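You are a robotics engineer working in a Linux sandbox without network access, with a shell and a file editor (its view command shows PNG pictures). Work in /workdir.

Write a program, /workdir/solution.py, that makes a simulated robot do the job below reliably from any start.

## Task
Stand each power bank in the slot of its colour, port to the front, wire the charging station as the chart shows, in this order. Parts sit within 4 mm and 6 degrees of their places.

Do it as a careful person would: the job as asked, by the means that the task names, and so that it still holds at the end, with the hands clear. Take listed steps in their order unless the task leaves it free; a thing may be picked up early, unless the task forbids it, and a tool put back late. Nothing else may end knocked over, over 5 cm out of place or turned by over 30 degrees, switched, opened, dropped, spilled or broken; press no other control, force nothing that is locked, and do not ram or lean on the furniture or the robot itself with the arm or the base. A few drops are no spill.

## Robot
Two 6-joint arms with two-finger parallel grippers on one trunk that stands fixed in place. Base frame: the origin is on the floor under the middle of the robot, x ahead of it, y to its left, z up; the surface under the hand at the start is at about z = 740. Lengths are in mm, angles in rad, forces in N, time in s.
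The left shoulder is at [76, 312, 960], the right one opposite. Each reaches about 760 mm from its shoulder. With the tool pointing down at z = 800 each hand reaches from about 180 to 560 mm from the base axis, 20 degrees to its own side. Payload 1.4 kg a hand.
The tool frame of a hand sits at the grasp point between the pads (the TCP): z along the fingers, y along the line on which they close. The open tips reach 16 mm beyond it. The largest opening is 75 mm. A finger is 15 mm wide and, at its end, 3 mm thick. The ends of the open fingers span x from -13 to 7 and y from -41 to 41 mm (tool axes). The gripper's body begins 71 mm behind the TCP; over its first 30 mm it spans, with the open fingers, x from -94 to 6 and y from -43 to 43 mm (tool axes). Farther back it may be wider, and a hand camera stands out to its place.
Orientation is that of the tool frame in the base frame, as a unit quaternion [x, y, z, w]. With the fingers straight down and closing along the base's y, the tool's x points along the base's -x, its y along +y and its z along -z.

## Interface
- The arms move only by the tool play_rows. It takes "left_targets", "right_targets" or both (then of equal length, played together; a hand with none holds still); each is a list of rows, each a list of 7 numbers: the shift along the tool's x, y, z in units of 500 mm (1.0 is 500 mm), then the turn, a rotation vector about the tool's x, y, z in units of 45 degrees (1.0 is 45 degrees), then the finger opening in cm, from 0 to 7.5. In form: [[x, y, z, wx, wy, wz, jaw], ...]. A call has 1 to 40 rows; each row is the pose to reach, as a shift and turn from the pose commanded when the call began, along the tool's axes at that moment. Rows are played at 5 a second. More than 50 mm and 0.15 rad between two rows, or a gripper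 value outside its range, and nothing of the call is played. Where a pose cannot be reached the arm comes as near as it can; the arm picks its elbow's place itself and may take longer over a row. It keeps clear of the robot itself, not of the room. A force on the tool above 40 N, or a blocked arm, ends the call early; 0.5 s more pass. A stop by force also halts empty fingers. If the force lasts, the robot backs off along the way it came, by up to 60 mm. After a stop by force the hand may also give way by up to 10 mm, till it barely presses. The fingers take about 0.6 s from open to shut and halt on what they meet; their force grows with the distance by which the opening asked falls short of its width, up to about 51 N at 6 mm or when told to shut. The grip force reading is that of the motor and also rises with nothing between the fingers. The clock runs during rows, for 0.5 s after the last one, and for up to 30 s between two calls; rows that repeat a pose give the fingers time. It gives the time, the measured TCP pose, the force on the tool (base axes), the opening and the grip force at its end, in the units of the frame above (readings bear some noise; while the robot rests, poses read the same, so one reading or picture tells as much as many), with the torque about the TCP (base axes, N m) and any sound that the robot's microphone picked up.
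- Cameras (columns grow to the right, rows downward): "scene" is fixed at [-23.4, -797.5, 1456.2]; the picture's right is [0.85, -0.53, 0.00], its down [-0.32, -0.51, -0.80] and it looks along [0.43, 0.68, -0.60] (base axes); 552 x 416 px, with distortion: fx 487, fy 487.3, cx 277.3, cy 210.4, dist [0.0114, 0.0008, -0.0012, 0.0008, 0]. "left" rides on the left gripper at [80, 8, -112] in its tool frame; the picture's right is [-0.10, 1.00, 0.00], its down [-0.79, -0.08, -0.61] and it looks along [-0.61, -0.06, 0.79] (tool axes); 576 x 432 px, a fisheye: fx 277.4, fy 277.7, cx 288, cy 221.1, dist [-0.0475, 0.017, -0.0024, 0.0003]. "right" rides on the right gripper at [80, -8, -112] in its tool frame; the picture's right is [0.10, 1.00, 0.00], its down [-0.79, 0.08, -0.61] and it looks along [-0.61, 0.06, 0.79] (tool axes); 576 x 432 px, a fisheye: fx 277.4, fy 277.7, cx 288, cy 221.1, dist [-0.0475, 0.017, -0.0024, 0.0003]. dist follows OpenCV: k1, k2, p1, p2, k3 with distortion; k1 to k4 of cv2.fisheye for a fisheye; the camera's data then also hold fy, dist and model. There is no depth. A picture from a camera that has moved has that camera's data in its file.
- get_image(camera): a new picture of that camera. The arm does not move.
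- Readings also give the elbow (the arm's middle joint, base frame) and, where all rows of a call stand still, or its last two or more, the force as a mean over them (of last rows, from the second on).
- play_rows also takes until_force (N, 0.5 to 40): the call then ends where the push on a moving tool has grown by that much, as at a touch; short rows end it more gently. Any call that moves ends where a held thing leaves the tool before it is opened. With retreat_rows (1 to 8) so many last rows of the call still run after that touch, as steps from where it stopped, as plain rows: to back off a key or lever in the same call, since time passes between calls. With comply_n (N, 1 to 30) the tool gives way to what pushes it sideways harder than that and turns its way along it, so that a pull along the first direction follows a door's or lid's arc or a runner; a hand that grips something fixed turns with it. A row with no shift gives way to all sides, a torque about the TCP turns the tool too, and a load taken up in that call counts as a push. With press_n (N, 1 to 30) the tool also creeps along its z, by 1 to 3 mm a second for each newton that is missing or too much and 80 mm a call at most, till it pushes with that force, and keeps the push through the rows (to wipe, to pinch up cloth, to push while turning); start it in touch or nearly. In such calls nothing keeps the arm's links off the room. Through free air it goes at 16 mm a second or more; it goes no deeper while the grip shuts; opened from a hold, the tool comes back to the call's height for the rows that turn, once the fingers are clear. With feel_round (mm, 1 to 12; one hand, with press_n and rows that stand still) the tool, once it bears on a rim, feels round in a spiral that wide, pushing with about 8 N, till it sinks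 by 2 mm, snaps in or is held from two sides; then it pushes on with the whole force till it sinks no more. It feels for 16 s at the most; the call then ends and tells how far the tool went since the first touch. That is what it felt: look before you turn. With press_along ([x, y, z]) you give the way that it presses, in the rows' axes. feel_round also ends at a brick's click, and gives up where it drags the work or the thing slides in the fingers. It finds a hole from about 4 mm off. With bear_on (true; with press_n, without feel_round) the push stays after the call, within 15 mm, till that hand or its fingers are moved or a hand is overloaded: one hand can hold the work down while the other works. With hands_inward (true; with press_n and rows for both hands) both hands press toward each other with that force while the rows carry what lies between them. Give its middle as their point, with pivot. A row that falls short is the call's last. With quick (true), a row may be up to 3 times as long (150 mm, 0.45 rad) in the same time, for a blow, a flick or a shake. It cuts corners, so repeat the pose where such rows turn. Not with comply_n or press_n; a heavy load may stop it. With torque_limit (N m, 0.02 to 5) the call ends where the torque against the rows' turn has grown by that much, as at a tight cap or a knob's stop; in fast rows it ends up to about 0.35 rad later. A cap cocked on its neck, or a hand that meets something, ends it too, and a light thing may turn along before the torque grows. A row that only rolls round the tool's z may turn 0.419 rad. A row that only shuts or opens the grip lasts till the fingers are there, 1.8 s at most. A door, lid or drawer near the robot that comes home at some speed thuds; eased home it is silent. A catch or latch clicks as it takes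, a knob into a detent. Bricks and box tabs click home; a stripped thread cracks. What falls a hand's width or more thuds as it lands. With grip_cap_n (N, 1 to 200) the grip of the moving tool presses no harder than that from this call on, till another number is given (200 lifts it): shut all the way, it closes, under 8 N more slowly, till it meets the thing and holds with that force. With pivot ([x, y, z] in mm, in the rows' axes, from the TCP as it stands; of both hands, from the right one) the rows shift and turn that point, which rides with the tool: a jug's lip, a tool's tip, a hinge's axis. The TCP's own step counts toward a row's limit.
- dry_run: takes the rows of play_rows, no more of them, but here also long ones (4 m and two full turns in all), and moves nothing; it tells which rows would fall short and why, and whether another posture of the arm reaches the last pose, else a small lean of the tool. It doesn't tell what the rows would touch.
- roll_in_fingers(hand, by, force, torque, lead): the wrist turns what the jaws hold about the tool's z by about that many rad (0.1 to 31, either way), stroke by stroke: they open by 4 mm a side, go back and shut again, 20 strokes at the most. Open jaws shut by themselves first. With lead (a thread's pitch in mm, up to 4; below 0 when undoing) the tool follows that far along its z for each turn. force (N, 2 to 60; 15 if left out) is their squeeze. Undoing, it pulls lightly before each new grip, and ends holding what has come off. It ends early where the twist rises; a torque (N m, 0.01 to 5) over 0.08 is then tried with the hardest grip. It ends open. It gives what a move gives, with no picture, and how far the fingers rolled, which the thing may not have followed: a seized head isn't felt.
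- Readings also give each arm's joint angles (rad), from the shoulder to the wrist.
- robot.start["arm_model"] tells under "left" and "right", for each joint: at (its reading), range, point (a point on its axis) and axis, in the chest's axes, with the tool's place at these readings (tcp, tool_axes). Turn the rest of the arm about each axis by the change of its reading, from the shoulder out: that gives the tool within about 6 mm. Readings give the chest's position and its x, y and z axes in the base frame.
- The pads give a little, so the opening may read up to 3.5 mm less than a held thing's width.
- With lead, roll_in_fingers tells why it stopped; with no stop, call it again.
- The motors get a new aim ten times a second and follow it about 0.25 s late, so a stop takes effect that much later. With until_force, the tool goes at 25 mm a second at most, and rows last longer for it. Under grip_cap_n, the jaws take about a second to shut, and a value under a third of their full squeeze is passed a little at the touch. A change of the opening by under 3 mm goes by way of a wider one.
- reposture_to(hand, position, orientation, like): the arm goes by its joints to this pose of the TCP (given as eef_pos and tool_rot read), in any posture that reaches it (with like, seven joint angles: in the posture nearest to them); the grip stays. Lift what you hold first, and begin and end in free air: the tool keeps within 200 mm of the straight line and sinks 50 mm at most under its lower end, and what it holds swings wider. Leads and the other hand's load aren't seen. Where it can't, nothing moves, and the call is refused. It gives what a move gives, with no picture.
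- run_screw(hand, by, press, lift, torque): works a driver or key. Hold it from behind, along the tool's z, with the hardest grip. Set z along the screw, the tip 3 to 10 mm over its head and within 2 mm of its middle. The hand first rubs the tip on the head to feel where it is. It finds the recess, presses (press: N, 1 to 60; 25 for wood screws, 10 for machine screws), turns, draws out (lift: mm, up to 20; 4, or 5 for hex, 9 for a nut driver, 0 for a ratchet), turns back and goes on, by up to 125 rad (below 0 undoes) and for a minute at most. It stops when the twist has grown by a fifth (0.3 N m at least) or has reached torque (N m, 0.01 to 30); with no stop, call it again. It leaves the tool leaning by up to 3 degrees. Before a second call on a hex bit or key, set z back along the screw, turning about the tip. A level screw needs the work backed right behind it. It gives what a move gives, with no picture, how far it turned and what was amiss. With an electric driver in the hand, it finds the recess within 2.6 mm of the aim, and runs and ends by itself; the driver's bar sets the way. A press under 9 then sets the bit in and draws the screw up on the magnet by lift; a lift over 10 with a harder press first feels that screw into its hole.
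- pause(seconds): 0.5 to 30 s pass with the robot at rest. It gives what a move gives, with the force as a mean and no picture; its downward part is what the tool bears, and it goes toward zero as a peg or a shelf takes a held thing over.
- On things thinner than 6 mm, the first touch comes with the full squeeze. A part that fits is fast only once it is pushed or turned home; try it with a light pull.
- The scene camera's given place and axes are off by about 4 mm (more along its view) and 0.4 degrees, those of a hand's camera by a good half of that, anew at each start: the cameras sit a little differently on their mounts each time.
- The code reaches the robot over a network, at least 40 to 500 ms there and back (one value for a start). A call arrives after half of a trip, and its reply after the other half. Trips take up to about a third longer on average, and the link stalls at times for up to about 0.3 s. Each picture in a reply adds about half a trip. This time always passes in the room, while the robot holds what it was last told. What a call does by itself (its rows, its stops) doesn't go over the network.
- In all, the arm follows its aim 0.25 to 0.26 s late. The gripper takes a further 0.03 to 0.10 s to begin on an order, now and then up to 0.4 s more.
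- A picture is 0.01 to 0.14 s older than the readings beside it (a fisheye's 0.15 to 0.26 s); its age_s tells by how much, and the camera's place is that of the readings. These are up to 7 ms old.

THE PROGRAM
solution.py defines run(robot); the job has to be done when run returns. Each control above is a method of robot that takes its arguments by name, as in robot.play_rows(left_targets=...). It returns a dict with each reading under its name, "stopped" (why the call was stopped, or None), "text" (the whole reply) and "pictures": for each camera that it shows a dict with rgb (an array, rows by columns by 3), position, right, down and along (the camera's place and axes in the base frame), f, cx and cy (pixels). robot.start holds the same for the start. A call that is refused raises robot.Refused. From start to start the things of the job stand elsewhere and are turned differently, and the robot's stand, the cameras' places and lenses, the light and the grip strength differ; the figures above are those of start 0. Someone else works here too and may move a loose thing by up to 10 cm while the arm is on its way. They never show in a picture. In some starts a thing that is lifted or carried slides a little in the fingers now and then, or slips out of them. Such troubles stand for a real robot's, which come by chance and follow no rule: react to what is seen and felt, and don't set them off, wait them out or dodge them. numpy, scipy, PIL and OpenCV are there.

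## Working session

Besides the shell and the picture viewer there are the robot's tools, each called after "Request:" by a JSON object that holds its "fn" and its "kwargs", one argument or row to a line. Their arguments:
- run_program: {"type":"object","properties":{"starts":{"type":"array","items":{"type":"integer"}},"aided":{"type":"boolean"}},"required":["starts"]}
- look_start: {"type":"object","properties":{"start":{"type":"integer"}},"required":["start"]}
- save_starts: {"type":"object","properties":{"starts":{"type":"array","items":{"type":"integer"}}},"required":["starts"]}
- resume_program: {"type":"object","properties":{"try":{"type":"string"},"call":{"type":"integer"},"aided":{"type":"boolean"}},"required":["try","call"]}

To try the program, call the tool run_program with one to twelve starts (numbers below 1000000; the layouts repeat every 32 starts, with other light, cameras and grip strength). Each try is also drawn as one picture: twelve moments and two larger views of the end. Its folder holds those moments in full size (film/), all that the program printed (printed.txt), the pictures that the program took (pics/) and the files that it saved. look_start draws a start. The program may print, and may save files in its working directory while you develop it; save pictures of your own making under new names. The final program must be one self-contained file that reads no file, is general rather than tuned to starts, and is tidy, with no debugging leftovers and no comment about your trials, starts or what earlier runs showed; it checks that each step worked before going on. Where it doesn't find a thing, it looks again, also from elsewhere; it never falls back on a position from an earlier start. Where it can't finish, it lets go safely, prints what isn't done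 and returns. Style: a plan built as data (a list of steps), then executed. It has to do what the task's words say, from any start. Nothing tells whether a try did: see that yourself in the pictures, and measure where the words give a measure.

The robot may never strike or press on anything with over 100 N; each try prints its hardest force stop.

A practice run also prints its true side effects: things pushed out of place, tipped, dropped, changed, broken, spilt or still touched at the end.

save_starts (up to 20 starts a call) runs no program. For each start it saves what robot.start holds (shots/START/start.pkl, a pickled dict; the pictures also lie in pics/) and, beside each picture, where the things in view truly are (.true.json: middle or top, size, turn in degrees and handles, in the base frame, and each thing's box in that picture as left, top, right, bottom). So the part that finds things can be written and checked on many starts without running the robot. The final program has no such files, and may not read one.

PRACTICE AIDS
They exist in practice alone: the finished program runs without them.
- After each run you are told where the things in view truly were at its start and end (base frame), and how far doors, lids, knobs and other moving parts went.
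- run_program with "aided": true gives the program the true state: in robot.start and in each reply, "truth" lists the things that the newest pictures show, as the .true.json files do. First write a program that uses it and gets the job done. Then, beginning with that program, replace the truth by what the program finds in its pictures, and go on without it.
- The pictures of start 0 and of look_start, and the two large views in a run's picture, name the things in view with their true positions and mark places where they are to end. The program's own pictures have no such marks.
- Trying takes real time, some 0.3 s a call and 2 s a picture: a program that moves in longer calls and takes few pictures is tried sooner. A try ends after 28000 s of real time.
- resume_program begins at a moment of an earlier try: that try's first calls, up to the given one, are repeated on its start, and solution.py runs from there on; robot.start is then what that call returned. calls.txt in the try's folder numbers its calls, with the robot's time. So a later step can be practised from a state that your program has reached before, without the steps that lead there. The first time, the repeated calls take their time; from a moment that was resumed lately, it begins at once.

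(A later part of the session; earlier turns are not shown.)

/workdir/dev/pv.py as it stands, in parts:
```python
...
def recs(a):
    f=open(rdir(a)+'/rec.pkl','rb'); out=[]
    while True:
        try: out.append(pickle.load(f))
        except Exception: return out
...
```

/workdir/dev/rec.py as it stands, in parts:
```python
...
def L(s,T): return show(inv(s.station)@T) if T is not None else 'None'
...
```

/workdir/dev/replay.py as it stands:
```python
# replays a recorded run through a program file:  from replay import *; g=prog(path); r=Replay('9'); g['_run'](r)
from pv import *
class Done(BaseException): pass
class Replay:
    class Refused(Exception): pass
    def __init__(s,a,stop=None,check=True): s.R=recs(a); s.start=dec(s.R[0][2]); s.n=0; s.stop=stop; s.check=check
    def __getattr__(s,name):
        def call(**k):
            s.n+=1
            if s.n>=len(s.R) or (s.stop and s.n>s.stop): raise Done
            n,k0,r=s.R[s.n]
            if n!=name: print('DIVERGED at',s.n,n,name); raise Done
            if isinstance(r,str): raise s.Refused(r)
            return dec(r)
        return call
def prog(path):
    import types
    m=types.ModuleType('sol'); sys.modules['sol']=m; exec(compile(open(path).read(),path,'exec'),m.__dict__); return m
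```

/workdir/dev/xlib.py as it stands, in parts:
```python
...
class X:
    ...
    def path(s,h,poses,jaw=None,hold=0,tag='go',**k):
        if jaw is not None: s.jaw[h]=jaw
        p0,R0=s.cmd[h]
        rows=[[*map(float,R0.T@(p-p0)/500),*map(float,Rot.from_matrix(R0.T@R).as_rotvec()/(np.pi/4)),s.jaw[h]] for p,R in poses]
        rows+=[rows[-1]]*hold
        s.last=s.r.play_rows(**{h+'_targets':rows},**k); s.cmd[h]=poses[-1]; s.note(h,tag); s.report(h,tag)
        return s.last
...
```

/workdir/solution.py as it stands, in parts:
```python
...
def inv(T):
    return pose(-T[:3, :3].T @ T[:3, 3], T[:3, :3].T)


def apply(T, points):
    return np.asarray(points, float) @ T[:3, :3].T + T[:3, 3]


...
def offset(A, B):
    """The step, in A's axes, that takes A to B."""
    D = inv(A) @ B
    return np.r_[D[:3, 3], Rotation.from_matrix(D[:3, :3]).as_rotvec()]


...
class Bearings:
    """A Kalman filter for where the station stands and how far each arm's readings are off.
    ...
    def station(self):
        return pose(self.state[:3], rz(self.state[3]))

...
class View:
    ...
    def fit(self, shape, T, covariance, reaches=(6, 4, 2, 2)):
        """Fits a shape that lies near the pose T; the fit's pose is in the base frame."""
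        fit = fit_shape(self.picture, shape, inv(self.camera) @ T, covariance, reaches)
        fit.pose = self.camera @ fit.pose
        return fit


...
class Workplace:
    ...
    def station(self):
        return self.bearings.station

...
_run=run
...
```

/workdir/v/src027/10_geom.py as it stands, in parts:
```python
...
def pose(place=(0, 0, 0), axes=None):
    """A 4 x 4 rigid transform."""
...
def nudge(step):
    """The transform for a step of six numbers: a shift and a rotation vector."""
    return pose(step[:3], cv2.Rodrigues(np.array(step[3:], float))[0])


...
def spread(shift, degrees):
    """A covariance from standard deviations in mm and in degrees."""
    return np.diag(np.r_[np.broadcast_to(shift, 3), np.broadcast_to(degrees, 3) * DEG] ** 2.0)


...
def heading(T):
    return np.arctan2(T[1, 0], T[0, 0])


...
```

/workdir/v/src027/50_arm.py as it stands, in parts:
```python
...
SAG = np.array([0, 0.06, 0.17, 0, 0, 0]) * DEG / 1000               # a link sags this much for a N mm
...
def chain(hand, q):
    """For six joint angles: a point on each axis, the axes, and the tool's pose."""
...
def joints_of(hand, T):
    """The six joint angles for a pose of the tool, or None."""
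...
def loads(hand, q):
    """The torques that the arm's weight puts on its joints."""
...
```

```bash
cd /workdir/dev && cat > t3.py <<'E'
# replay with logging of the innovations
from replay import *
import sys
a=sys.argv[1]
m=prog(sys.argv[2] if len(sys.argv)>2 else '/workdir/solution.py'); np.set_printoptions(precision=1,suppress=True,linewidth=200)
DEG=m.DEG
oc=m.Bearings.correct
r=Replay(a)
def correct(s,arm,fit):
    exp=m.inv(arm.camera)@s.station
    cam_true=s.station@m.inv(fit.pose); d=m.offset(arm.camera,cam_true)
    tip=m.apply(cam_true@m.inv(arm.mount),m.FINGERTIP)-m.apply(arm.tool,m.FINGERTIP)
    oc(s,arm,fit)
    f=s.FIRST[arm.hand]
    if arm.hand=='right': print(r.n,arm.hand,'%.2f/%d'%(fit.share,fit.found),'tip',tip,'rot',d[3:]/DEG,'| W',s.state[:3],(s.state[3]/DEG).round(1),'off',s.state[f:f+6]/DEG,s.state[f+6:f+9],s.state[f+9:f+12]/DEG)
m.Bearings.correct=correct
try: (m._run if hasattr(m,'_run') else m.run)(r)
except Done: pass
E
cd /tmp && mkdir -p rp && cd rp && time PYTHONPATH=$PYTHONPATH:/workdir/dev python3 /workdir/dev/t3.py 28_1011 2>&1 | tail -40
```

```text
8 right 0.75/460 tip [12.8 17.1  1.4] rot [8.5 0.5 2.1] | W [488.2 -39.  739.7] -3.1 off [-0.4 -0.5  1.2  6.7  1.7 -1. ] [-0.1  0.  -0.3] [-0.1  0.6  0.1]
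113 right 0.88/258 tip [ 2.3  4.2 -1.2] rot [0.5 0.3 0.4] | W [483.9 -54.  740.1] -2.5 off [-2.5 -0.6  1.3  7.4  1.7  1.4] [-0.2 -0.1 -0.3] [-0.3  0.3 -0.1]
125 right 0.91/348 tip [ 1.  -1.7 -2.9] rot [0.6 0.7 0.1] | W [482.9 -55.3 740.2] -2.7 off [-2.8 -0.2  1.2  7.6  1.9  1.9] [ 0.  -0.2 -0.2] [-0.3  0.3 -0.1]
127 right 0.70/168 tip [ 1.   2.2 -0.3] rot [-0.1 -0.1 -0. ] | W [482.3 -56.  740.2] -2.8 off [-2.8 -0.3  1.4  7.6  2.2  1.9] [-0.1 -0.5 -0.1] [-0.1  0.3 -0. ]
129 right 0.83/208 tip [ 1.8 -4.  -1.6] rot [-0.1 -0.3  0.5] | W [481.9 -56.6 740.5] -2.8 off [-3.4  0.   1.2  7.9  2.2  2.1] [ 0.6 -0.1 -0.5] [ 0.  -0.1 -0.1]
136 right 0.88/323 tip [-1.2 -2.4  1.8] rot [-0.2  0.2 -0.2] | W [481.9 -56.4 740.6] -2.8 off [-3.4 -0.2  1.3  8.2  2.   2.2] [ 0.4 -0.6 -0.4] [-0.  -0.2  0. ]
138 right 0.86/316 tip [-0.7  1.6  0.3] rot [-0.9  0.8 -0.1] | W [481.  -57.4 740.6] -3.0 off [-3.3 -0.4  1.2  8.6  2.1  2.2] [ 0.6 -0.2  0.6] [-0.3 -0.3 -0.1]
145 right 0.90/315 tip [ 1.   2.4 -1.5] rot [ 0.1 -0.2  0.1] | W [481.  -57.3 740.7] -3.0 off [-3.2 -0.3  1.1  8.5  2.3  2.2] [ 0.3 -0.3  0.6] [-0.3 -0.3 -0.1]
197 right 0.92/76 tip [-0.2 -2.   0.2] rot [-0.1  0.2  0. ] | W [480.9 -57.2 740.8] -3.0 off [-3.3 -0.3  1.3  8.5  2.2  2.1] [ 0.3 -0.1  0.6] [-0.3 -0.3 -0.1]
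202 right 0.92/241 tip [-1.8 -3.3  0. ] rot [-0.1 -0.2 -0.1] | W [481.2 -56.8 740.8] -3.0 off [-3.4 -0.4  1.3  9.   2.3  2.1] [ 0.2 -0.4  0.8] [-0.3 -0.4 -0. ]
204 right 0.86/270 tip [0.1 3.1 0.8] rot [0.1 0.5 0.4] | W [480.6 -57.1 740.9] -3.0 off [-3.2 -0.3  0.9  9.   2.4  1.9] [ 0.4 -0.3  1.1] [-0.4 -0.4 -0. ]
211 right 0.75/255 tip [1.7 1.4 3. ] rot [-0.3 -0.6 -0.7] | W [480.3 -57.4 740.9] -3.1 off [-2.9 -0.5  0.9  8.7  2.   1.8] [ 0.5 -0.5  1.2] [-0.3 -0.4  0. ]
218 right 0.93/272 tip [ 1.7 -0.7 -3.1] rot [ 0.1 -0.   0.3] | W [480.3 -57.2 741.1] -3.1 off [-3.1  0.1  0.7  8.5  2.1  1.7] [ 0.4 -0.5  1.3] [-0.3 -0.3  0. ]
220 right 0.78/277 tip [ 0.7 -1.4  1. ] rot [ 0.6  0.1 -0.2] | W [480.4 -57.1 741.1] -3.1 off [-3.3  0.1  0.5  8.7  2.1  2. ] [ 0.3 -0.5  1.3] [-0.2 -0.3 -0. ]
231 right 0.76/303 tip [-1.4  3.2  3.9] rot [-0.2 -0.3 -0.3] | W [480.3 -57.2 741.3] -3.1 off [-3.  -0.3  0.4  8.9  2.1  1.9] [ 0.5 -0.4  1.5] [-0.3 -0.3 -0. ]
233 right 0.78/149 tip [-1.2 -1.4 -2.9] rot [ 0.3 -0.3 -0.1] | W [480.2 -57.2 741.4] -3.1 off [-3.2  0.1  0.4  9.   2.   1.9] [ 0.5 -0.4  1.6] [-0.2 -0.3 -0. ]
238 right 0.88/198 tip [ 0.4 -0.2  1.3] rot [-0.3 -0.2  0.2] | W [480.  -57.3 741.5] -3.1 off [-3.2 -0.1  0.4  9.2  1.9  1.7] [ 0.6 -0.4  1.6] [-0.2 -0.4 -0. ]
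240 right 0.81/264 tip [ 0.  -0.1  0.4] rot [ 0.5  0.3 -0. ] | W [479.9 -57.4 741.5] -3.2 off [-3.2 -0.2  0.4  9.2  2.   1.8] [ 0.6 -0.4  1.7] [-0.2 -0.4 -0. ]
247 right 0.90/334 tip [-2.9  1.2  0.3] rot [ 0.1  0.1 -0. ] | W [480.  -57.1 741.5] -3.1 off [-3.  -0.2  0.4  9.4  2.2  1.7] [ 0.6 -0.3  1.8] [-0.2 -0.4 -0. ]
249 right 0.79/158 tip [-4.3 -4.3  0.2] rot [0.3 0.5 0.2] | W [480.8 -56.5 742. ] -3.0 off [-3.2 -0.1  0.1 10.3  2.5  2. ] [ 0.4 -0.1  1.3] [-0.3 -0.4 -0.1]
272 right 0.86/246 tip [ 4.1  2.8 -0.7] rot [-1.  -0.2  0.4] | W [480.9 -56.4 742.1] -3.0 off [-3.2  0.2 -0.3  9.8  2.4  1.8] [ 0.4 -0.1  1.4] [-0.3 -0.4 -0.1]
274 right 0.76/236 tip [-0.  -2.4 -1.1] rot [-0.2 -0.2 -0. ] | W [480.8 -56.5 742.1] -3.0 off [-3.4  0.2 -0.1  9.7  2.4  1.9] [ 0.5 -0.1  1.4] [-0.3 -0.4 -0.1]
285 right 0.67/74 tip [ 0.5  0.1 -0.6] rot [ 0.  -0.1 -1.2] | W [480.8 -56.5 742.2] -3.0 off [-3.2  0.1  0.1  9.5  2.2  2.1] [ 0.7 -0.1  1.5] [-0.3 -0.3 -0.1]
287 right 0.76/43 tip [-0.1  0.2  0.5] rot [ 0.1 -0.1  0.4] | W [480.8 -56.5 742.2] -3.0 off [-3.2 -0.   0.   9.5  2.2  2. ] [ 0.6 -0.   1.6] [-0.3 -0.4 -0.1]
292 right 0.90/219 tip [0.3 1.8 0.7] rot [-0.2 -0.6 -0.2] | W [480.7 -56.6 742.2] -3.0 off [-3.  -0.1 -0.   9.5  1.9  1.7] [ 0.5 -0.1  1.6] [-0.3 -0.4 -0.1]
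294 right 0.83/212 tip [-0.9  0.1  0.7] rot [ 0.5  0.  -0.1] | W [480.7 -56.6 742.2] -3.0 off [-2.9 -0.1  0.   9.6  1.8  1.8] [ 0.6 -0.1  1.6] [-0.3 -0.3 -0.1]
313 right 0.89/277 tip [-0.1 -1.   1.7] rot [-0.  -0.   0.1] | W [480.7 -56.9 742.4] -3.1 off [-3.1 -0.4  0.   9.8  1.9  1.8] [ 0.6 -0.2  1.6] [-0.3 -0.3 -0.1]
315 right 0.87/313 tip [-1.2  0.8 -1.9] rot [-0. -0.  0.] | W [480.6 -57.  742.5] -3.1 off [-3.  -0.3  0.3  9.7  1.9  1.7] [ 0.6 -0.1  1.6] [-0.3 -0.3 -0.1]
322 right 0.73/292 tip [-11.4  -5.2  -1.1] rot [ 0.1 -0.1 -0.1] | W [481.8 -56.1 742.4] -2.9 off [-3.1 -0.1  0.3 11.5  2.2  2.2] [ 0.3 -0.9  2.2] [-0.3 -0.4  0.1]
324 right 0.60/130 tip [11.1  2.5  5.2] rot [-2.1 -0.2 -0. ] | W [481.9 -55.9 742.8] -2.9 off [-2.9 -0.4 -1.  11.2  2.5  2.3] [-0.3 -1.8  2.1] [-0.2 -0.5  0.4]
real	0m27.022s
user	0m28.395s
sys	0m0.309s
```

```bash
cd /workdir/dev && cat > coll.py <<'E'
# replays runs with their own program and saves the station sightings
from replay import *
import os,re
os.makedirs('/workdir/v/sight',exist_ok=True); os.makedirs('/tmp/rp%d'%os.getpid(),exist_ok=True); os.chdir('/tmp/rp%d'%os.getpid())
for d in sys.argv[1:]:
    a=os.path.basename(d).replace('start','')
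    if os.path.exists(f'/workdir/v/sight/{a}.pkl'): continue
    m=prog(d+'/solution.py'); r=Replay(a); out=[]; oc=m.Bearings.correct; ol=m.Bearings.loosen; trav={'left':[], 'right':[]}
    def loosen(s,hand,t): trav[hand].append(t); ol(s,hand,t)
    def correct(s,arm,fit):
        out.append(dict(n=r.n,hand=arm.hand,joints=arm.joints,motors=arm.motors,aim=arm.aim.copy(),mount=arm.mount,pose=fit.pose,info=fit.information,share=fit.share,found=fit.found,
            held=arm.held and arm.held.kind,travel=trav[arm.hand],W=s.station,cam=arm.camera,state=s.state.copy())); trav[arm.hand]=[]
        oc(s,arm,fit)
    m.Bearings.correct=correct; m.Bearings.loosen=loosen
    try: m._run(r)
    except Done: pass
    except Exception as e: print(a,repr(e))
    pickle.dump(out,open(f'/workdir/v/sight/{a}.pkl','wb')); print(a,len(out),r.n,len(r.R),flush=True)
E
export OMP_NUM_THREADS=1 OPENBLAS_NUM_THREADS=1
L=($(ls -d /workdir/runs/028_* /workdir/runs/025_* /workdir/runs/023_* /workdir/runs/022_* /workdir/runs/026_*)); echo ${#L[@]}
A=(); B=(); for i in ${!L[@]}; do if ((i%2)); then A+=(${L[$i]}); else B+=(${L[$i]}); fi; done
(python3 coll.py ${A[@]} > /tmp/ca.txt 2>&1 &) ; timeout 560 python3 coll.py ${B[@]} > /tmp/cb.txt 2>&1; sleep 5; grep -hv Trouble /tmp/ca.txt /tmp/cb.txt | tr '\n' ';'
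```

```text
38
```

```bash
cd /workdir/dev && export OMP_NUM_THREADS=1 OPENBLAS_NUM_THREADS=1 && (cd /workdir/dev; python3 coll.py /workdir/runs/026_* /workdir/runs/028_* 2>&1 | grep -c "^0") ; cat > bf.py <<'E'
from hb import *
import os
from scipy.optimize import least_squares
np.set_printoptions(precision=1,suppress=True,linewidth=220)
def true_station(a):
    fn=f'/workdir/v/sight/{a}.W'
    if os.path.exists(fn): return pickle.load(open(fn,'rb'))
    c=[]
    for n,k,r in recs(a):
        if isinstance(r,dict):
            for x in r.get('truth') or []:
                if 'bank' in x['name'] and abs(x['centre'][2]-774)<1 and abs(abs(x['yaw'])-90)<3:
                    for y in (248,200,152):
                        X=round((x['centre'][0]-50.7-10)/50)*50+10; Y=round((x['centre'][1]-y-10)/50)*50+10
                        if abs(x['centre'][1]-y-Y)<0.7 and abs(x['centre'][0]-50.7-X)<2: c.append((X,Y))
    W=max(set(c),key=c.count) if c else None
    pickle.dump(W,open(fn,'wb')); return W
def load():
    D={}
    for f in sorted(glob.glob('/workdir/v/sight/*.pkl')):
        a=os.path.basename(f)[:-4]; W=true_station(a)
        if W is not None: D[a]=(pose((*W,740)),pickle.load(open(f,'rb')))
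    return D
if __name__=='__main__':
  D=load(); res={}
  for a,(W,S) in D.items():
    for h in ('left','right'):
        s=[x for x in S if x['hand']==h and x['found']>100]
        if len(s)<10: continue
        Ls=[np.linalg.cholesky(np.linalg.inv(np.linalg.inv(0.5*x['info']+np.linalg.inv(spread(40,10)))+spread(1,0.3))).T for x in s]
        def errs(p):
            return [offset(inv(chain(h,x['joints']+p[:6]+SAG*loads(h,x['joints']))[2]@nudge(p[6:12])@x['mount'])@W,x['pose']) for x in s]
        def f(p): return np.r_[np.concatenate([L@e for L,e in zip(Ls,errs(p))]),p[:6]/(8*DEG),p[6:9]/1.5,p[9:12]/(0.8*DEG)]
        r=least_squares(f,np.zeros(12),x_scale=np.r_[np.full(6,.01),1,1,1,.01,.01,.01]); p=r.x
        q=np.array([0,20,100,50,0,0])*DEG; T0=chain(h,q)[2]; T1=chain(h,q+p[:6]+SAG*loads(h,q))[2]@nudge(p[6:])
        print(a,h[0],len(s),'off',p[:6]/DEG,p[6:9],p[9:]/DEG,'rms %.2f'%np.sqrt(np.mean(r.fun[:-12]**2)),'tcp',T1[:3,3]-T0[:3,3],'Werr',(S[-1]['W'][:3,3]-W[:3,3]),'%.1f'%(heading(S[-1]['W'])/DEG))
        res[a,h]=p
  pickle.dump(res,open('/workdir/v/bf.pkl','wb'))
E
time python3 bf.py
```

```text
3
022_36 l 40 off [ 1.5  0.7 -1.8  3.  -1.8  1.1] [-4.4 -1.3  0.1] [-0.  -0.1  0.3] rms 1.70 tcp [-4.2  1.8 -1.3] Werr [-4.7  9.9  0.3] 1.8
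022_36 r 29 off [ 0.7 -1.1  0.3 -1.6 -1.6  1. ] [-0.7  0.8 -1.7] [ 0.2 -0.5 -0.2] rms 0.77 tcp [ 1.6 -0.3  0.8] Werr [-4.7  9.9  0.3] 1.8
022_37 l 40 off [-0.7 -2.4  1.8 -4.4 -0.8 -1.9] [ 3.8  2.  -1.4] [ 0.3 -0.9 -0.4] rms 1.64 tcp [ 2.6 -3.3  0.9] Werr [  4.1 -17.7  -0.3] -2.3
022_37 r 65 off [-0.2 -0.1 -1.1  1.  -0.7  0.3] [-2.5  1.7 -0.1] [ 0.1 -0.3 -0.4] rms 1.20 tcp [-0.4 -1.9 -0.3] Werr [  4.1 -17.7  -0.3] -2.3
022_4 l 51 off [ 1.5  1.  -2.1  3.1 -1.5  1.1] [-3.8 -1.9 -0.8] [ 0.4 -0.5  0.4] rms 1.76 tcp [-4.3  2.3 -1.2] Werr [-5.   9.2  1. ] 1.7
022_4 r 23 off [ 0.7 -1.1  0.3 -1.6 -1.5  1.1] [-0.6  1.  -1.7] [ 0.3 -0.5 -0.2] rms 0.81 tcp [ 1.5 -0.   1. ] Werr [-5.   9.2  1. ] 1.7
022_51 l 37 off [ 0.4  0.1 -1.5  1.8  0.4 -2.3] [-3.3 -3.3  0.2] [ 0.  -0.3  0.7] rms 1.34 tcp [-1.5  2.   0.1] Werr [-28.6 -16.3   3.4] -3.1
022_51 r 29 off [-3.2  3.7 -6.4 11.1  2.4  3.5] [-8.2  4.4  8.4] [-0.2  0.6 -1. ] rms 4.28 tcp [-13.8  -9.4  -5.8] Werr [-28.6 -16.3   3.4] -3.1
022_55 l 46 off [-0.1 -2.   0.9 -2.5 -1.3  1.7] [ 2.9  3.2 -0.9] [ 0.4 -1.  -0.7] rms 1.61 tcp [-0.5 -2.5  1.6] Werr [  6.4 -13.6  -1.8] -1.2
022_55 r 52 off [ 0.3 -1.3  0.9 -2.1 -0.3  3.9] [-1.7  1.5 -4.1] [ 0.3 -0.4 -0.4] rms 0.71 tcp [ 1.2 -0.3  1.8] Werr [  6.4 -13.6  -1.8] -1.2
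022_60 l 51 off [-0.  -0.4 -0.8  0.4  0.6  0. ] [-1.6 -0.6  0.5] [-0.1 -0.6  0.1] rms 0.78 tcp [-0.1  1.1 -0.4] Werr [2.4 7.4 0.5] 0.9
022_60 r 12 off [ 0.3 -1.2  0.5 -2.1 -0.6 -0.8] [ 1.   0.6 -2.2] [ 0.2 -0.6 -0.1] rms 0.55 tcp [1.  1.4 0.8] Werr [2.4 7.4 0.5] 0.9
023_19 l 58 off [ 0.4  0.  -1.6  1.8  0.2 -2.2] [-2.2 -2.9  1.2] [-0.2 -0.3  0.7] rms 1.33 tcp [-2.   1.8 -0.6] Werr [-28.2 -16.7   3.1] -3.0
023_19 r 24 off [-3.5  4.5 -6.5 11.1  2.3  2.9] [-9.8  7.2  3.3] [-0.4 -0.3 -1.6] rms 3.84 tcp [-12.5  -8.3  -4.2] Werr [-28.2 -16.7   3.1] -3.0
023_37 l 45 off [-0.6 -2.4  1.7 -4.3 -0.9 -1.9] [ 3.8  1.6 -1.6] [ 0.3 -0.9 -0.3] rms 1.56 tcp [ 2.5 -3.1  1.2] Werr [  4.3 -16.8   0.2] -2.2
023_37 r 28 off [-0.1 -0.4 -0.8  0.9 -0.6  0.2] [-3.7  1.   1. ] [ 0.2 -0.5 -0.2] rms 0.92 tcp [-0.2 -1.2 -0.9] Werr [  4.3 -16.8   0.2] -2.2
023_4 l 43 off [ 1.4  0.7 -1.8  3.  -1.7  1.1] [-4.3 -1.4  0.5] [ 0.1 -0.4  0.3] rms 1.75 tcp [-4.2  1.7 -1.8] Werr [-5.3 10.5  0.6] 1.9
023_4 r 25 off [ 0.6 -1.1  0.2 -1.4 -1.5  1.2] [-0.5  1.3 -1.4] [ 0.1 -0.7 -0.3] rms 0.74 tcp [ 1.4 -0.3  1. ] Werr [-5.3 10.5  0.6] 1.9
023_51 l 81 off [ 0.6  0.2 -1.5  1.7  0.2 -2.5] [-2.4 -3.6 -0.5] [-0.1 -0.2  0.8] rms 1.39 tcp [-2.1  2.4 -0.1] Werr [-29.8 -19.7   4. ] -3.4
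023_51 r 85 off [-3.6  5.2 -7.4 11.   1.7  3.3] [-4.2  5.3  4. ] [-0.9  0.5 -1.2] rms 3.60 tcp [-13.5 -13.1  -6. ] Werr [-29.8 -19.7   4. ] -3.4
023_55 l 50 off [-0.1 -1.7  1.  -2.9 -1.3  1.6] [ 2.8  3.6 -2.6] [ 0.3 -1.  -0.8] rms 1.43 tcp [ 0.3 -2.2  1.5] Werr [  6.  -12.9  -2. ] -1.2
023_55 r 25 off [ 0.3 -1.1  0.6 -1.9 -0.3  3.9] [-1.3  1.3 -3.3] [ 0.3 -0.7 -0.3] rms 0.85 tcp [ 1.6 -0.6  1.4] Werr [  6.  -12.9  -2. ] -1.2
023_7 l 43 off [ 1.   0.6 -1.8  2.1 -0.6  0.6] [-3.4 -1.7 -0.8] [ 0.1 -0.2  0.4] rms 1.38 tcp [-1.7  2.1 -0.5] Werr [-16.1  -5.8   0.8] -0.7
023_7 r 23 off [-0.8  1.  -2.6  4.3 -1.3 -1. ] [-7.9  5.5  2.1] [ 0.7 -0.1 -1.2] rms 2.09 tcp [-2.2 -2.3 -1.8] Werr [-16.1  -5.8   0.8] -0.7
025_111 l 40 off [ 1.4  0.9 -2.3  3.5 -0.9  0.5] [-4.4 -2.3  0.8] [ 0.4 -0.5  0.5] rms 1.88 tcp [-4.   3.4 -1.5] Werr [-11.5   4.7   0.8] 0.9
025_111 r 22 off [-0.2 -0.2 -1.2  1.5 -1.6 -1.8] [-2.9  3.   1.4] [ 0.2 -0.7 -0.6] rms 1.05 tcp [-1.8 -1.5 -1.3] Werr [-11.5   4.7   0.8] 0.9
025_140 l 39 off [ 1.7  0.3 -1.1  1.9 -2.9  0.8] [-3.3  0.1 -0.3] [ 0.5 -0.4 -0. ] rms 1.30 tcp [-3.9  1.7 -1.8] Werr [-9.8 -2.9  0.5] 0.1
025_140 r 29 off [-0.9  0.2 -1.2  1.9  0.6 -0. ] [-5.1  1.9  0.9] [ 0.1 -0.7 -0.4] rms 1.39 tcp [-1.6 -1.7 -2. ] Werr [-9.8 -2.9  0.5] 0.1
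025_171 l 64 off [ 1.  -0.5 -0.6  0.3 -1.9  1.2] [-1.8 -0.  -0.4] [-0.2 -0.5 -0. ] rms 0.96 tcp [-1.  -0.  -0.3] Werr [-5.5 -1.4  0.2] -0.0
025_171 r 18 off [-0.8 -0.  -1.   1.   0.1 -4.3] [-1.9  0.1 -0.1] [-0.3 -0.2  0. ] rms 0.75 tcp [-2.1 -1.2 -1.4] Werr [-5.5 -1.4  0.2] -0.0
025_206 l 48 off [-0.3  0.1 -1.5  1.5  1.6 -0.6] [-2.8 -1.   0.7] [-0.1 -0.2  0.2] rms 1.22 tcp [-0.9  2.3 -0.9] Werr [-2.5  9.8  0.4] 1.1
025_206 r 20 off [-0.3 -0.9 -0.1 -1.1  1.3 -0.5] [ 0.2 -1.1 -1.2] [-0.2 -0.7  0.2] rms 0.53 tcp [0.6 1.2 0.3] Werr [-2.5  9.8  0.4] 1.1
025_241 l 47 off [ 1.   0.4 -1.7  2.9 -0.6  1. ] [-6.1 -2.4  1.5] [-0.1 -0.4  0.5] rms 1.81 tcp [-2.6  1.4 -1.7] Werr [-9.4 10.3  0.9] 1.5
025_241 r 15 off [-0.4 -0.7  0.1 -1.   1.1  2.3] [-0.6  1.2 -1. ] [ 0.  -0.4 -0.3] rms 0.68 tcp [ 0.1 -0.  -1.1] Werr [-9.4 10.3  0.9] 1.5
025_274 l 59 off [ 0.4 -1.1  0.2 -1.  -1.   1. ] [-0.5  0.8 -0.9] [ 0.  -0.6 -0.2] rms 0.89 tcp [-0.5 -0.3  0.3] Werr [ -3.4 -10.2  -0.3] -1.0
025_274 r 21 off [-0.3 -0.4 -0.8  1.4 -0.7  0.6] [-4.5  2.6  1.2] [ 0.8 -0.5 -0.6] rms 1.16 tcp [-1.5 -1.3 -0.8] Werr [ -3.4 -10.2  -0.3] -1.0
025_308 l 49 off [ 1.3  0.4 -1.3  2.6 -1.1  0.5] [-7.4 -3.5 -0.8] [-0.3 -0.6  0.8] rms 2.14 tcp [-2.2  0.9 -0.7] Werr [-11.8  10.3  -0.6] 1.1
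025_308 r 14 off [-0.7 -0.2 -0.9  0.4  1.1  1.4] [-1.1  1.5 -0.1] [ 0.  -0.5 -0.3] rms 0.64 tcp [-0.7 -0.7 -0.9] Werr [-11.8  10.3  -0.6] 1.1
025_341 l 54 off [-0.4 -1.4  0.6 -1.9  0.9  0.7] [ 0.4  0.2 -1.3] [ 0.1 -0.6 -0.1] rms 0.68 tcp [0.7 0.1 0.4] Werr [ 0.9 -5.3 -0.1] -1.0
025_341 r 12 off [-0.9 -0.4 -0.7  0.7  1.6  2. ] [-2.1  1.   0.7] [ 0.2 -0.1 -0.2] rms 0.70 tcp [-1.5 -0.9 -1.2] Werr [ 0.9 -5.3 -0.1] -1.0
025_374 l 54 off [-0.   0.2 -1.4  1.7  1.6 -2.7] [-3.8 -3.8 -0.6] [ 0.  -0.7  0.8] rms 1.24 tcp [-1.4  2.7 -0.1] Werr [-1.3 10.4 -0.6] 1.2
025_374 r 22 off [-0.2 -0.7  0.2 -1.6  0.8  0.1] [ 0.1 -0.3 -2.4] [-0.  -0.7  0.1] rms 0.77 tcp [ 1.   0.4 -0.5] Werr [-1.3 10.4 -0.6] 1.2
025_408 l 50 off [ 0.2  1.2 -3.   4.   2.2 -1.9] [-3.2 -4.2  2.6] [ 0.1 -0.1  0.9] rms 2.50 tcp [-3.9  4.7 -2.2] Werr [-6.3 18.3  1.1] 2.1
025_408 r 27 off [ 0.5 -1.   0.1 -1.4 -1.2  0.4] [-0.1  1.1 -2.1] [-0.  -0.5 -0.3] rms 0.68 tcp [1.4 0.4 1.4] Werr [-6.3 18.3  1.1] 2.1
025_441 l 43 off [ 0.8  0.4 -1.6  2.5 -1.  -3.2] [-5.3 -1.6 -0.3] [ 0.3 -0.4  0.4] rms 1.40 tcp [-2.1  2.9 -0.2] Werr [-1.6 12.8 -0.4] 1.7
025_441 r 18 off [ 0.2 -1.3  0.5 -2.1  0.5  3.6] [ 1.6  0.2 -2.2] [-0.2 -0.4 -0.1] rms 0.72 tcp [1.1 0.3 1.2] Werr [-1.6 12.8 -0.4] 1.7
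025_474 l 42 off [ 0.7 -0.4 -0.5 -0.  -1.5 -1.9] [-1.4 -0.6 -0.9] [-0.2 -0.5  0.2] rms 0.67 tcp [-0.5  0.9 -0.3] Werr [ 9.7 14.4 -0.6] 2.0
025_474 r 21 off [ 0.8 -2.   2.  -5.5  0.4  0. ] [ 4.  -2.1 -5.3] [ 0.1 -0.3  0.5] rms 1.89 tcp [4.2 3.7 1.3] Werr [ 9.7 14.4 -0.6] 2.0
026_64 l 39 off [ 1.  -0.4 -0.9  0.6 -1.9 -2.8] [-0.6 -1.2  0.2] [-0.2 -0.3  0.3] rms 0.97 tcp [-1.6  1.5 -0. ] Werr [-6.  -0.2  0.2] -0.2
026_66 l 44 off [-0.1 -0.6 -1.1  2.   0.4  0.3] [-1.7  0.4  4.5] [-0.1 -0.  -0.1] rms 1.73 tcp [-4.5  0.5 -2.3] Werr [-4.5 19.3 -0.1] 2.8
026_67 l 59 off [-1.1 -0.9 -0.3 -0.9  2.4 -1.8] [-0.3 -0.2  0.1] [-0.1 -0.6  0.1] rms 0.94 tcp [1.8 1.6 0.4] Werr [-4.3 -4.1  1.3] -1.3
026_72 l 47 off [ 1.2  0.1 -1.5  1.7 -1.  -1.3] [ 0.  -0.9  2.4] [0.  0.2 0.2] rms 1.47 tcp [-4.2  4.6 -2.8] Werr [-3.8  7.8  1.8] 1.0
026_77 l 36 off [-1.1 -1.5  0.8 -2.7  1.8 -3.4] [ 1.3 -0.3 -2.7] [-0.1 -0.7  0.1] rms 1.02 tcp [1.8 0.9 1.5] Werr [ 4.5 -3.9  0.7] -1.1
026_80 l 55 off [ 0.9 -1.2 -0.2  0.5 -0.7  6.1] [-1.9  0.1  3.5] [-0.2 -0.1 -0.1] rms 1.40 tcp [-2.3 -1.4 -1.5] Werr [-3.3  7.   0.1] 1.4
026_87 l 52 off [ 0.3 -2.1  1.9 -3.5 -1.3  2. ] [ 0.1 -0.3 -4. ] [ 0.2 -0.8  0. ] rms 1.55 tcp [ 0.8 -3.5  2.2] Werr [ 8.1 -9.  -0.5] -0.8
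026_91 l 52 off [ 1.6 -0.4 -1.7  3.3 -3.   1.4] [-2.7  0.8  7.2] [ 0.   0.4 -0.2] rms 1.87 tcp [-6.   0.1 -3.3] Werr [-14.6   2.4   2. ] 1.0
026_92 l 47 off [ 0.  -0.5 -0.9  0.3  0.6 -0.2] [-0.5 -0.8  0.5] [-0.  -0.2  0.2] rms 0.85 tcp [-0.4  1.   0. ] Werr [2.4 7.6 1.3] 0.9
026_93 l 58 off [-0.  -0.6 -0.8  0.1  0.  -4.5] [-0.9 -0.5  0.3] [ 0.  -0.4  0.2] rms 1.00 tcp [0.6 2.8 0.7] Werr [-3.2  4.5  0.2] 0.0
026_94 l 32 off [-0.4 -1.9  0.9 -2.   1.   1.7] [ 0.8  0.5 -0.7] [ 0.2 -0.4 -0.1] rms 0.47 tcp [-0.6 -0.2  1.3] Werr [ 2.7 -3.6 -0.2] -0.3
026_95 l 49 off [ 0.3 -0.9 -0.1 -0.2 -0.3  0.3] [-1.1 -0.1  0.3] [ 0.  -0.3  0. ] rms 0.76 tcp [-1.6  0.6 -0.6] Werr [-0.9  5.1  0.8] 0.7
028_1003 l 56 off [ 1.1 -0.3 -0.7  0.5 -1.7  1.3] [-1.8 -0.1 -1. ] [-0.1 -0.5  0. ] rms 1.13 tcp [-1.3  0.7 -0.2] Werr [-5.7 -2.2  0.1] -0.2
028_1003 r 11 off [-0.8 -0.  -0.8  0.8 -0.1 -4.3] [-1.9  0.7 -0.6] [-0.4 -0.3 -0.1] rms 0.73 tcp [-2.1 -1.3 -1.5] Werr [-5.7 -2.2  0.1] -0.2
028_1011 l 36 off [ 0.6 -0.  -1.3  1.7  0.2 -2. ] [-2.7 -4.   0.4] [-0.3 -0.   0.9] rms 1.38 tcp [-2.2  1.7 -0.2] Werr [-28.2 -16.1   2.4] -2.9
028_1011 r 27 off [-3.4  4.  -6.2 11.2  2.5  2.9] [-10.3   6.6   4.6] [-0.3 -0.1 -1.5] rms 4.13 tcp [-13.1  -7.9  -3.9] Werr [-28.2 -16.1   2.4] -2.9
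real	0m41.295s
user	0m40.646s
sys	0m0.403s
```

```bash
cd /workdir/dev && export OMP_NUM_THREADS=1 && cat > bf2.py <<'E'
from bf import *
D=load()
for a,h in (('023_51','right'),('025_408','left')):
    W,S=D[a]; k=0
    for x in S:
        if x['hand']!=h or x['found']<130: continue
        k+=1
        if k%2 and a=='025_408' or k%3 and a=='023_51': continue
        q=x['joints']; true=W@inv(x['pose'])@inv(x['mount']); rd=chain(h,q+SAG*loads(h,q))[2]
        qt=joints_of(h,true)
        print(a,x['n'],'q',(q/DEG).round(),'dpos',true[:3,3]-rd[:3,3],'rot tool',offset(rd,true)[3:]/DEG,'base',rd[:3,:3]@offset(rd,true)[3:]/DEG,'dq',(qt-q)/DEG if qt is not None else '')
E
python3 bf2.py
```

```text
023_51 137 q [37. 34. 86. 41.  0. 10.] dpos [  6.4 -25.6  -7.1] rot tool [-3.7  8.5 -1.6] base [-4.3  8.1  2.2] dq [-3.6  7.4 -9.4 12.6  2.5  5.4]
023_51 148 q [ 62.  64.  44.  46. -28. -60.] dpos [ 20.2 -39.9 -17.3] rot tool [ 6.1  5.2 -6.2] base [-8.4  5.1  2.2] dq [-4.2  5.9 -7.5 10.1  2.5  6.6]
023_51 280 q [ 30.  26.  99.  36.  -4. -15.] dpos [  5.1 -22.1  -6.1] rot tool [ 0.4  9.1 -2.2] base [-3.2  8.5  2.1] dq [-3.6  7.5 -9.1 11.7  2.5  5.2]
023_51 292 q [57. 27. 97. 36. -1.  1.] dpos [ 15.1 -36.5  -9.9] rot tool [-2.3  9.  -1.8] base [-6.8  6.2  2.2] dq [-5.2  4.7 -3.8  9.7  2.9  6.9]
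023_51 305 q [ 45.  40.  86.  35. -10. -46.] dpos [  9.7 -30.5  -8. ] rot tool [ 5.   7.7 -3.2] base [-5.6  7.7  2.1] dq [-4.1  6.6 -8.7 12.1  2.5  5.9]
023_51 521 q [ 39.  23. 102.  37. -10. -49.] dpos [  7.7 -28.4  -8.3] rot tool [ 5.3  7.4 -3. ] base [-4.6  8.2  2. ] dq [-4.6  6.6 -7.1 10.3  2.6  6.2]
023_51 527 q [ 53.  33. 104.  32. -35. -91.] dpos [ 15.1 -36.  -11.4] rot tool [ 7.8  2.2 -7.1] base [-6.9  8.   1.8] dq [-5.9  4.4 -4.3  6.7  2.5  8.8]
023_51 533 q [38. 17. 96. 47. -0. 11.] dpos [  6.1 -25.5  -9.9] rot tool [-3.7  8.4 -1.6] base [-4.5  7.8  2.2] dq [-4.1  6.7 -6.2  9.9  2.6  5.8]
023_51 539 q [ 53.  33. 104.  33. -35. -92.] dpos [ 15.8 -35.9 -11.1] rot tool [ 7.7  2.1 -7. ] base [-6.9  7.9  1.7] dq [-5.9  4.4 -4.3  6.6  2.4  8.8]
023_51 561 q [ 15.  23. 103.  35.  -8. -37.] dpos [  1.  -11.   -8.5] rot tool [ 3.6  8.4 -2.9] base [-0.8  9.3  2.2] dq [-2.2  8.4 -9.9 11.5  2.4  4. ]
023_51 575 q [  31.   37.   95.   46.  -29. -110.] dpos [  5.7 -23.3  -4.4] rot tool [ 7.9 -0.4 -5.9] base [-3.   9.3  1.5] dq [-4.   6.5 -9.1 10.5  1.6  6.3]
023_51 601 q [ 41.  27. 116.  14. -32. -65.] dpos [ 11.8 -28.6 -16.2] rot tool [ 6.2  5.5 -6.6] base [-5.5  8.8  2.2] dq [-5.3  5.9 -6.5  8.3  3.6  7.6]
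023_51 623 q [15. 26. 95. 39.  2. 21.] dpos [  2.2 -10.4  -5.6] rot tool [-5.   7.5 -1.3] base [-1.   8.8  2.1] dq [ -1.9   8.5 -11.   12.8   2.1   3.7]
023_51 637 q [ 35.  14. 112.  36. -10. -47.] dpos [  5.4 -24.5 -10.3] rot tool [ 4.9  7.8 -3.1] base [-3.8  8.7  2.1] dq [-4.7  7.2 -6.4  8.9  2.9  6.4]
023_51 651 q [ 32.  23. 119.   8.  -5.  -9.] dpos [  6.9 -22.8 -16.3] rot tool [-0.8  9.3 -2.3] base [-3.8  8.5  2.4] dq [-4.3  7.  -7.7 10.8  3.6  5.7]
023_51 668 q [ 14.  27.  95.  39.  -8. -37.] dpos [  0.6 -10.8  -5.9] rot tool [ 3.6  8.2 -2.9] base [-0.9  9.2  2.2] dq [ -2.    8.5 -11.   12.5   2.2   3.8]
023_51 682 q [ 23.  12. 108.  40.   2.  19.] dpos [  2.7 -15.2  -9.4] rot tool [-4.8  7.6 -1.4] base [-2.   8.6  2.2] dq [-3.1  7.9 -7.4  9.8  2.5  4.8]
023_51 696 q [ 24.   8. 120.  34.  -9. -41.] dpos [  2.6 -16.7 -11.1] rot tool [ 4.1  8.1 -2.9] base [-2.1  9.1  2.1] dq [-3.8  8.1 -6.7  8.3  2.7  5.4]
023_51 722 q [ 25.   8. 121.  32.   1.  17.] dpos [  3.2 -16.7 -10.7] rot tool [-4.7  7.7 -1.4] base [-2.2  8.6  2.2] dq [-3.7  7.9 -6.6  8.9  2.8  5.4]
023_51 748 q [ 35.  14. 113.  33.  -5. -18.] dpos [  5.1 -24.  -10.3] rot tool [ 0.5  9.2 -2.4] base [-3.9  8.4  2.3] dq [-4.4  7.  -6.2  9.3  2.9  6.2]
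023_51 766 q [ 32.  24. 118.  22. -35. -81.] dpos [  6.  -22.4 -15. ] rot tool [ 7.   3.8 -6.8] base [-3.4  9.7  2. ] dq [-4.6  6.4 -6.9  7.8  3.1  7.2]
023_51 788 q [11. 25. 97. 37. -3. -6.] dpos [ 1.3 -7.9 -5.7] rot tool [-1.   9.  -2.1] base [-0.5  9.   2.3] dq [ -1.6   8.6 -11.1  12.6   2.1   3.4]
023_51 802 q [ 49.  24. 119.  28. -35. -93.] dpos [ 13.6 -34.4 -11.9] rot tool [ 7.7  1.9 -7.1] base [-6.4  8.2  1.7] dq [-6.5  4.6 -4.   5.4  2.3  9.6]
023_51 824 q [ 18.  14. 113.  32.  -3.  -9.] dpos [  2.1 -12.1  -9.9] rot tool [-0.7  9.1 -2.1] base [-1.4  9.   2.2] dq [-2.6  8.3 -8.2 10.   2.4  4.3]
023_51 838 q [ 25.  25. 117.   9.  -4.  -7.] dpos [  5.2 -18.4 -15.5] rot tool [-1.2  9.1 -2.1] base [-2.6  8.7  2.4] dq [-3.5  7.4 -8.7 11.5  3.3  5. ]
023_51 855 q [11. 25. 97. 37. -3. -6.] dpos [ 1.2 -8.2 -6. ] rot tool [-1.   9.  -2.1] base [-0.5  9.   2.2] dq [ -1.7   8.6 -11.   12.5   2.1   3.4]
023_51 874 q [ 35.  18. 101.  44.  -9. -48.] dpos [  5.2 -24.3  -9. ] rot tool [ 5.   7.4 -3.1] base [-3.9  8.4  2.2] dq [-4.2  7.  -6.8  9.4  2.5  6. ]
025_408 13 q [ -9.  25.  87.  49. -22. -46.] dpos [ 2.6 -1.1  0.6] rot tool [-0.5  2.6  2.5] base [ 3.  -0.1 -2.1] dq [-1.2  1.8 -1.6  2.3  2.6 -1.8]
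025_408 17 q [-2. 50. 56. 62. -2.  3.] dpos [ 3.2 -1.5  7.4] rot tool [-2.2  1.5  3. ] base [ 2.7  1.3 -2.6] dq [-1.1  4.  -7.   6.   2.3 -1.9]
025_408 21 q [-13.  26. 104.  26.  18.  43.] dpos [3.6 2.4 2.1] rot tool [-2.8 -0.4  3.6] base [ 3.8  1.8 -1.8] dq [-0.8  2.6 -3.1  3.7  2.6 -2.3]
025_408 28 q [-24.  40.  82.  38.   5.  25.] dpos [5.4 4.  2.2] rot tool [-3.1  0.4  3.5] base [ 4.   0.4 -2.3] dq [-0.5  2.9 -3.9  4.2  2.8 -2.8]
025_408 40 q [-28.  23. 108.  14.  13.  27.] dpos [ 6.2  5.1 -2. ] rot tool [-2.9  0.2  3.8] base [ 4.5  0.2 -1.4] dq [-0.3  2.6 -2.2  2.5  2.7 -3.2]
025_408 44 q [  8.  14. 121.  13.  -6.  -4.] dpos [ 4.5 -2.4 -1.4] rot tool [-1.6  1.8  2.7] base [ 2.7  1.8 -1.6] dq [-1.7  2.3 -2.   2.5  2.6 -1.4]
025_408 51 q [-11.  33.  92.  33.   2.  14.] dpos [5.6 2.1 1.6] rot tool [-2.5  1.   3.2] base [ 3.5  1.  -2.2] dq [-0.8  2.8 -3.6  3.7  2.5 -2.4]
025_408 61 q [-14.  16. 118.   9.   6.  15.] dpos [ 5.6  2.5 -2.4] rot tool [-2.4  1.2  3.4] base [ 4.   1.2 -1.4] dq [-0.7  2.7 -2.5  2.8  2.5 -2.6]
025_408 65 q [ 14.  16. 119.  13.   1.   7.] dpos [ 2.9 -3.1 -0.4] rot tool [-1.9  1.5  2.7] base [ 2.4  2.4 -1.4] dq [-1.8  1.9 -1.8  2.9  2.6 -1.1]
025_408 79 q [-15.  30.  90.  46.  -1.   9.] dpos [4.8 2.8 2.4] rot tool [-2.6  1.2  3.1] base [ 3.3  0.7 -2.6] dq [-0.7  2.7 -3.2  3.5  2.6 -2.4]
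025_408 87 q [-55.  45. 112.  14.  51. -95.] dpos [14.2  1.1  3.6] rot tool [1.8 2.5 5.2] base [ 5.8  0.4 -1.7] dq [ 1.4  2.3 -2.2  1.5  2.5 -5.7]
025_408 95 q [-32.  33.  80.  57.  -9. -41.] dpos [7.9 5.6 2.4] rot tool [-0.5  3.2  2.7] base [ 3.3 -0.1 -2.6] dq [-0.   3.1 -3.7  4.   2.5 -3. ]
025_408 117 q [-17.  35.  88.  35.   4.  20.] dpos [5.  2.4 2.5] rot tool [-2.7  0.8  3.4] base [ 3.7  0.8 -2.3] dq [-0.7  2.8 -3.7  4.   2.5 -2.6]
025_408 127 q [-21.  19. 114.  11.  10.  21.] dpos [ 6.3  3.9 -2. ] rot tool [-2.7  0.8  3.7] base [ 4.3  0.9 -1.4] dq [-0.4  2.8 -2.6  3.   2.5 -2.9]
025_408 131 q [-14.   2. 152.  -2. -24. -37.] dpos [ 7.7  2.3 -6.5] rot tool [-0.1  3.1  2. ] base [ 3.3  0.6 -1.6] dq [-0.8  3.7 -2.4  1.9  2.4 -2.2]
025_408 138 q [-38.  38. 101.  12.  16.  37.] dpos [ 9.8  7.9 -1.3] rot tool [-3.2  0.2  4. ] base [ 4.8  0.2 -1.8] dq [ 0.4  2.9 -3.5  3.9  2.3 -3.7]
025_408 147 q [-31.  28. 113.  39.  30. 101.] dpos [6.8 6.6 3.6] rot tool [-1.4 -3.3  4.1] base [ 4.4  1.8 -2.7] dq [ 0.1  2.7 -3.4  4.   3.  -3.1]
025_408 154 q [-14.  25. 123.  -2.   5.  15.] dpos [ 6.3  2.1 -1.5] rot tool [-2.4  1.4  3.4] base [ 3.8  1.4 -1.7] dq [-0.7  2.6 -3.2  3.9  2.4 -2.5]
025_408 184 q [-22.  27. 110.  29.   2.  24.] dpos [ 6.1  4.9 -0.2] rot tool [-3.2  0.5  3.2] base [ 3.8  0.5 -2.5] dq [-0.5  2.6 -2.7  3.1  2.8 -2.6]
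025_408 193 q [-51.  47.  56.  64.   2.  27.] dpos [10.3  9.3 -1. ] rot tool [-3.9  0.7  3.2] base [ 4.3 -1.3 -2.5] dq [ 0.3  4.  -5.1  4.9  3.2 -3.3]
025_408 200 q [-41.  44.  81.  42.   4.  44.] dpos [ 9.2  7.7 -0.3] rot tool [-3.6 -0.8  3.4] base [ 4.2 -0.8 -2.6] dq [ 0.1  3.  -3.7  3.9  3.2 -3.3]
025_408 218 q [-46.  45.  79.  39.  11.  48.] dpos [10.6  9.4 -0.8] rot tool [-3.5 -0.9  3.7] base [ 4.5 -0.9 -2.3] dq [ 0.4  3.1 -3.6  3.9  3.  -3.6]
025_408 228 q [-16.   6. 116.  44.  -1.  10.] dpos [ 4.7  4.4 -0. ] rot tool [-2.6  1.3  3.1] base [ 3.4  0.8 -2.6] dq [-0.7  2.6 -1.9  2.2  2.5 -2.5]
025_408 358 q [-27.  50.  60.  56.   0.  15.] dpos [6.5 5.8 3.3] rot tool [-2.8  1.1  3.1] base [ 3.5  0.2 -2.6] dq [-0.2  3.9 -6.   5.3  2.5 -2.9]
025_408 362 q [-40.  46.  70.  37.   6.  21.] dpos [ 8.8  7.8 -0. ] rot tool [-3.2  1.1  3.6] base [ 4.5 -0.5 -1.9] dq [ 0.2  3.5 -4.5  4.7  2.6 -3.5]
```

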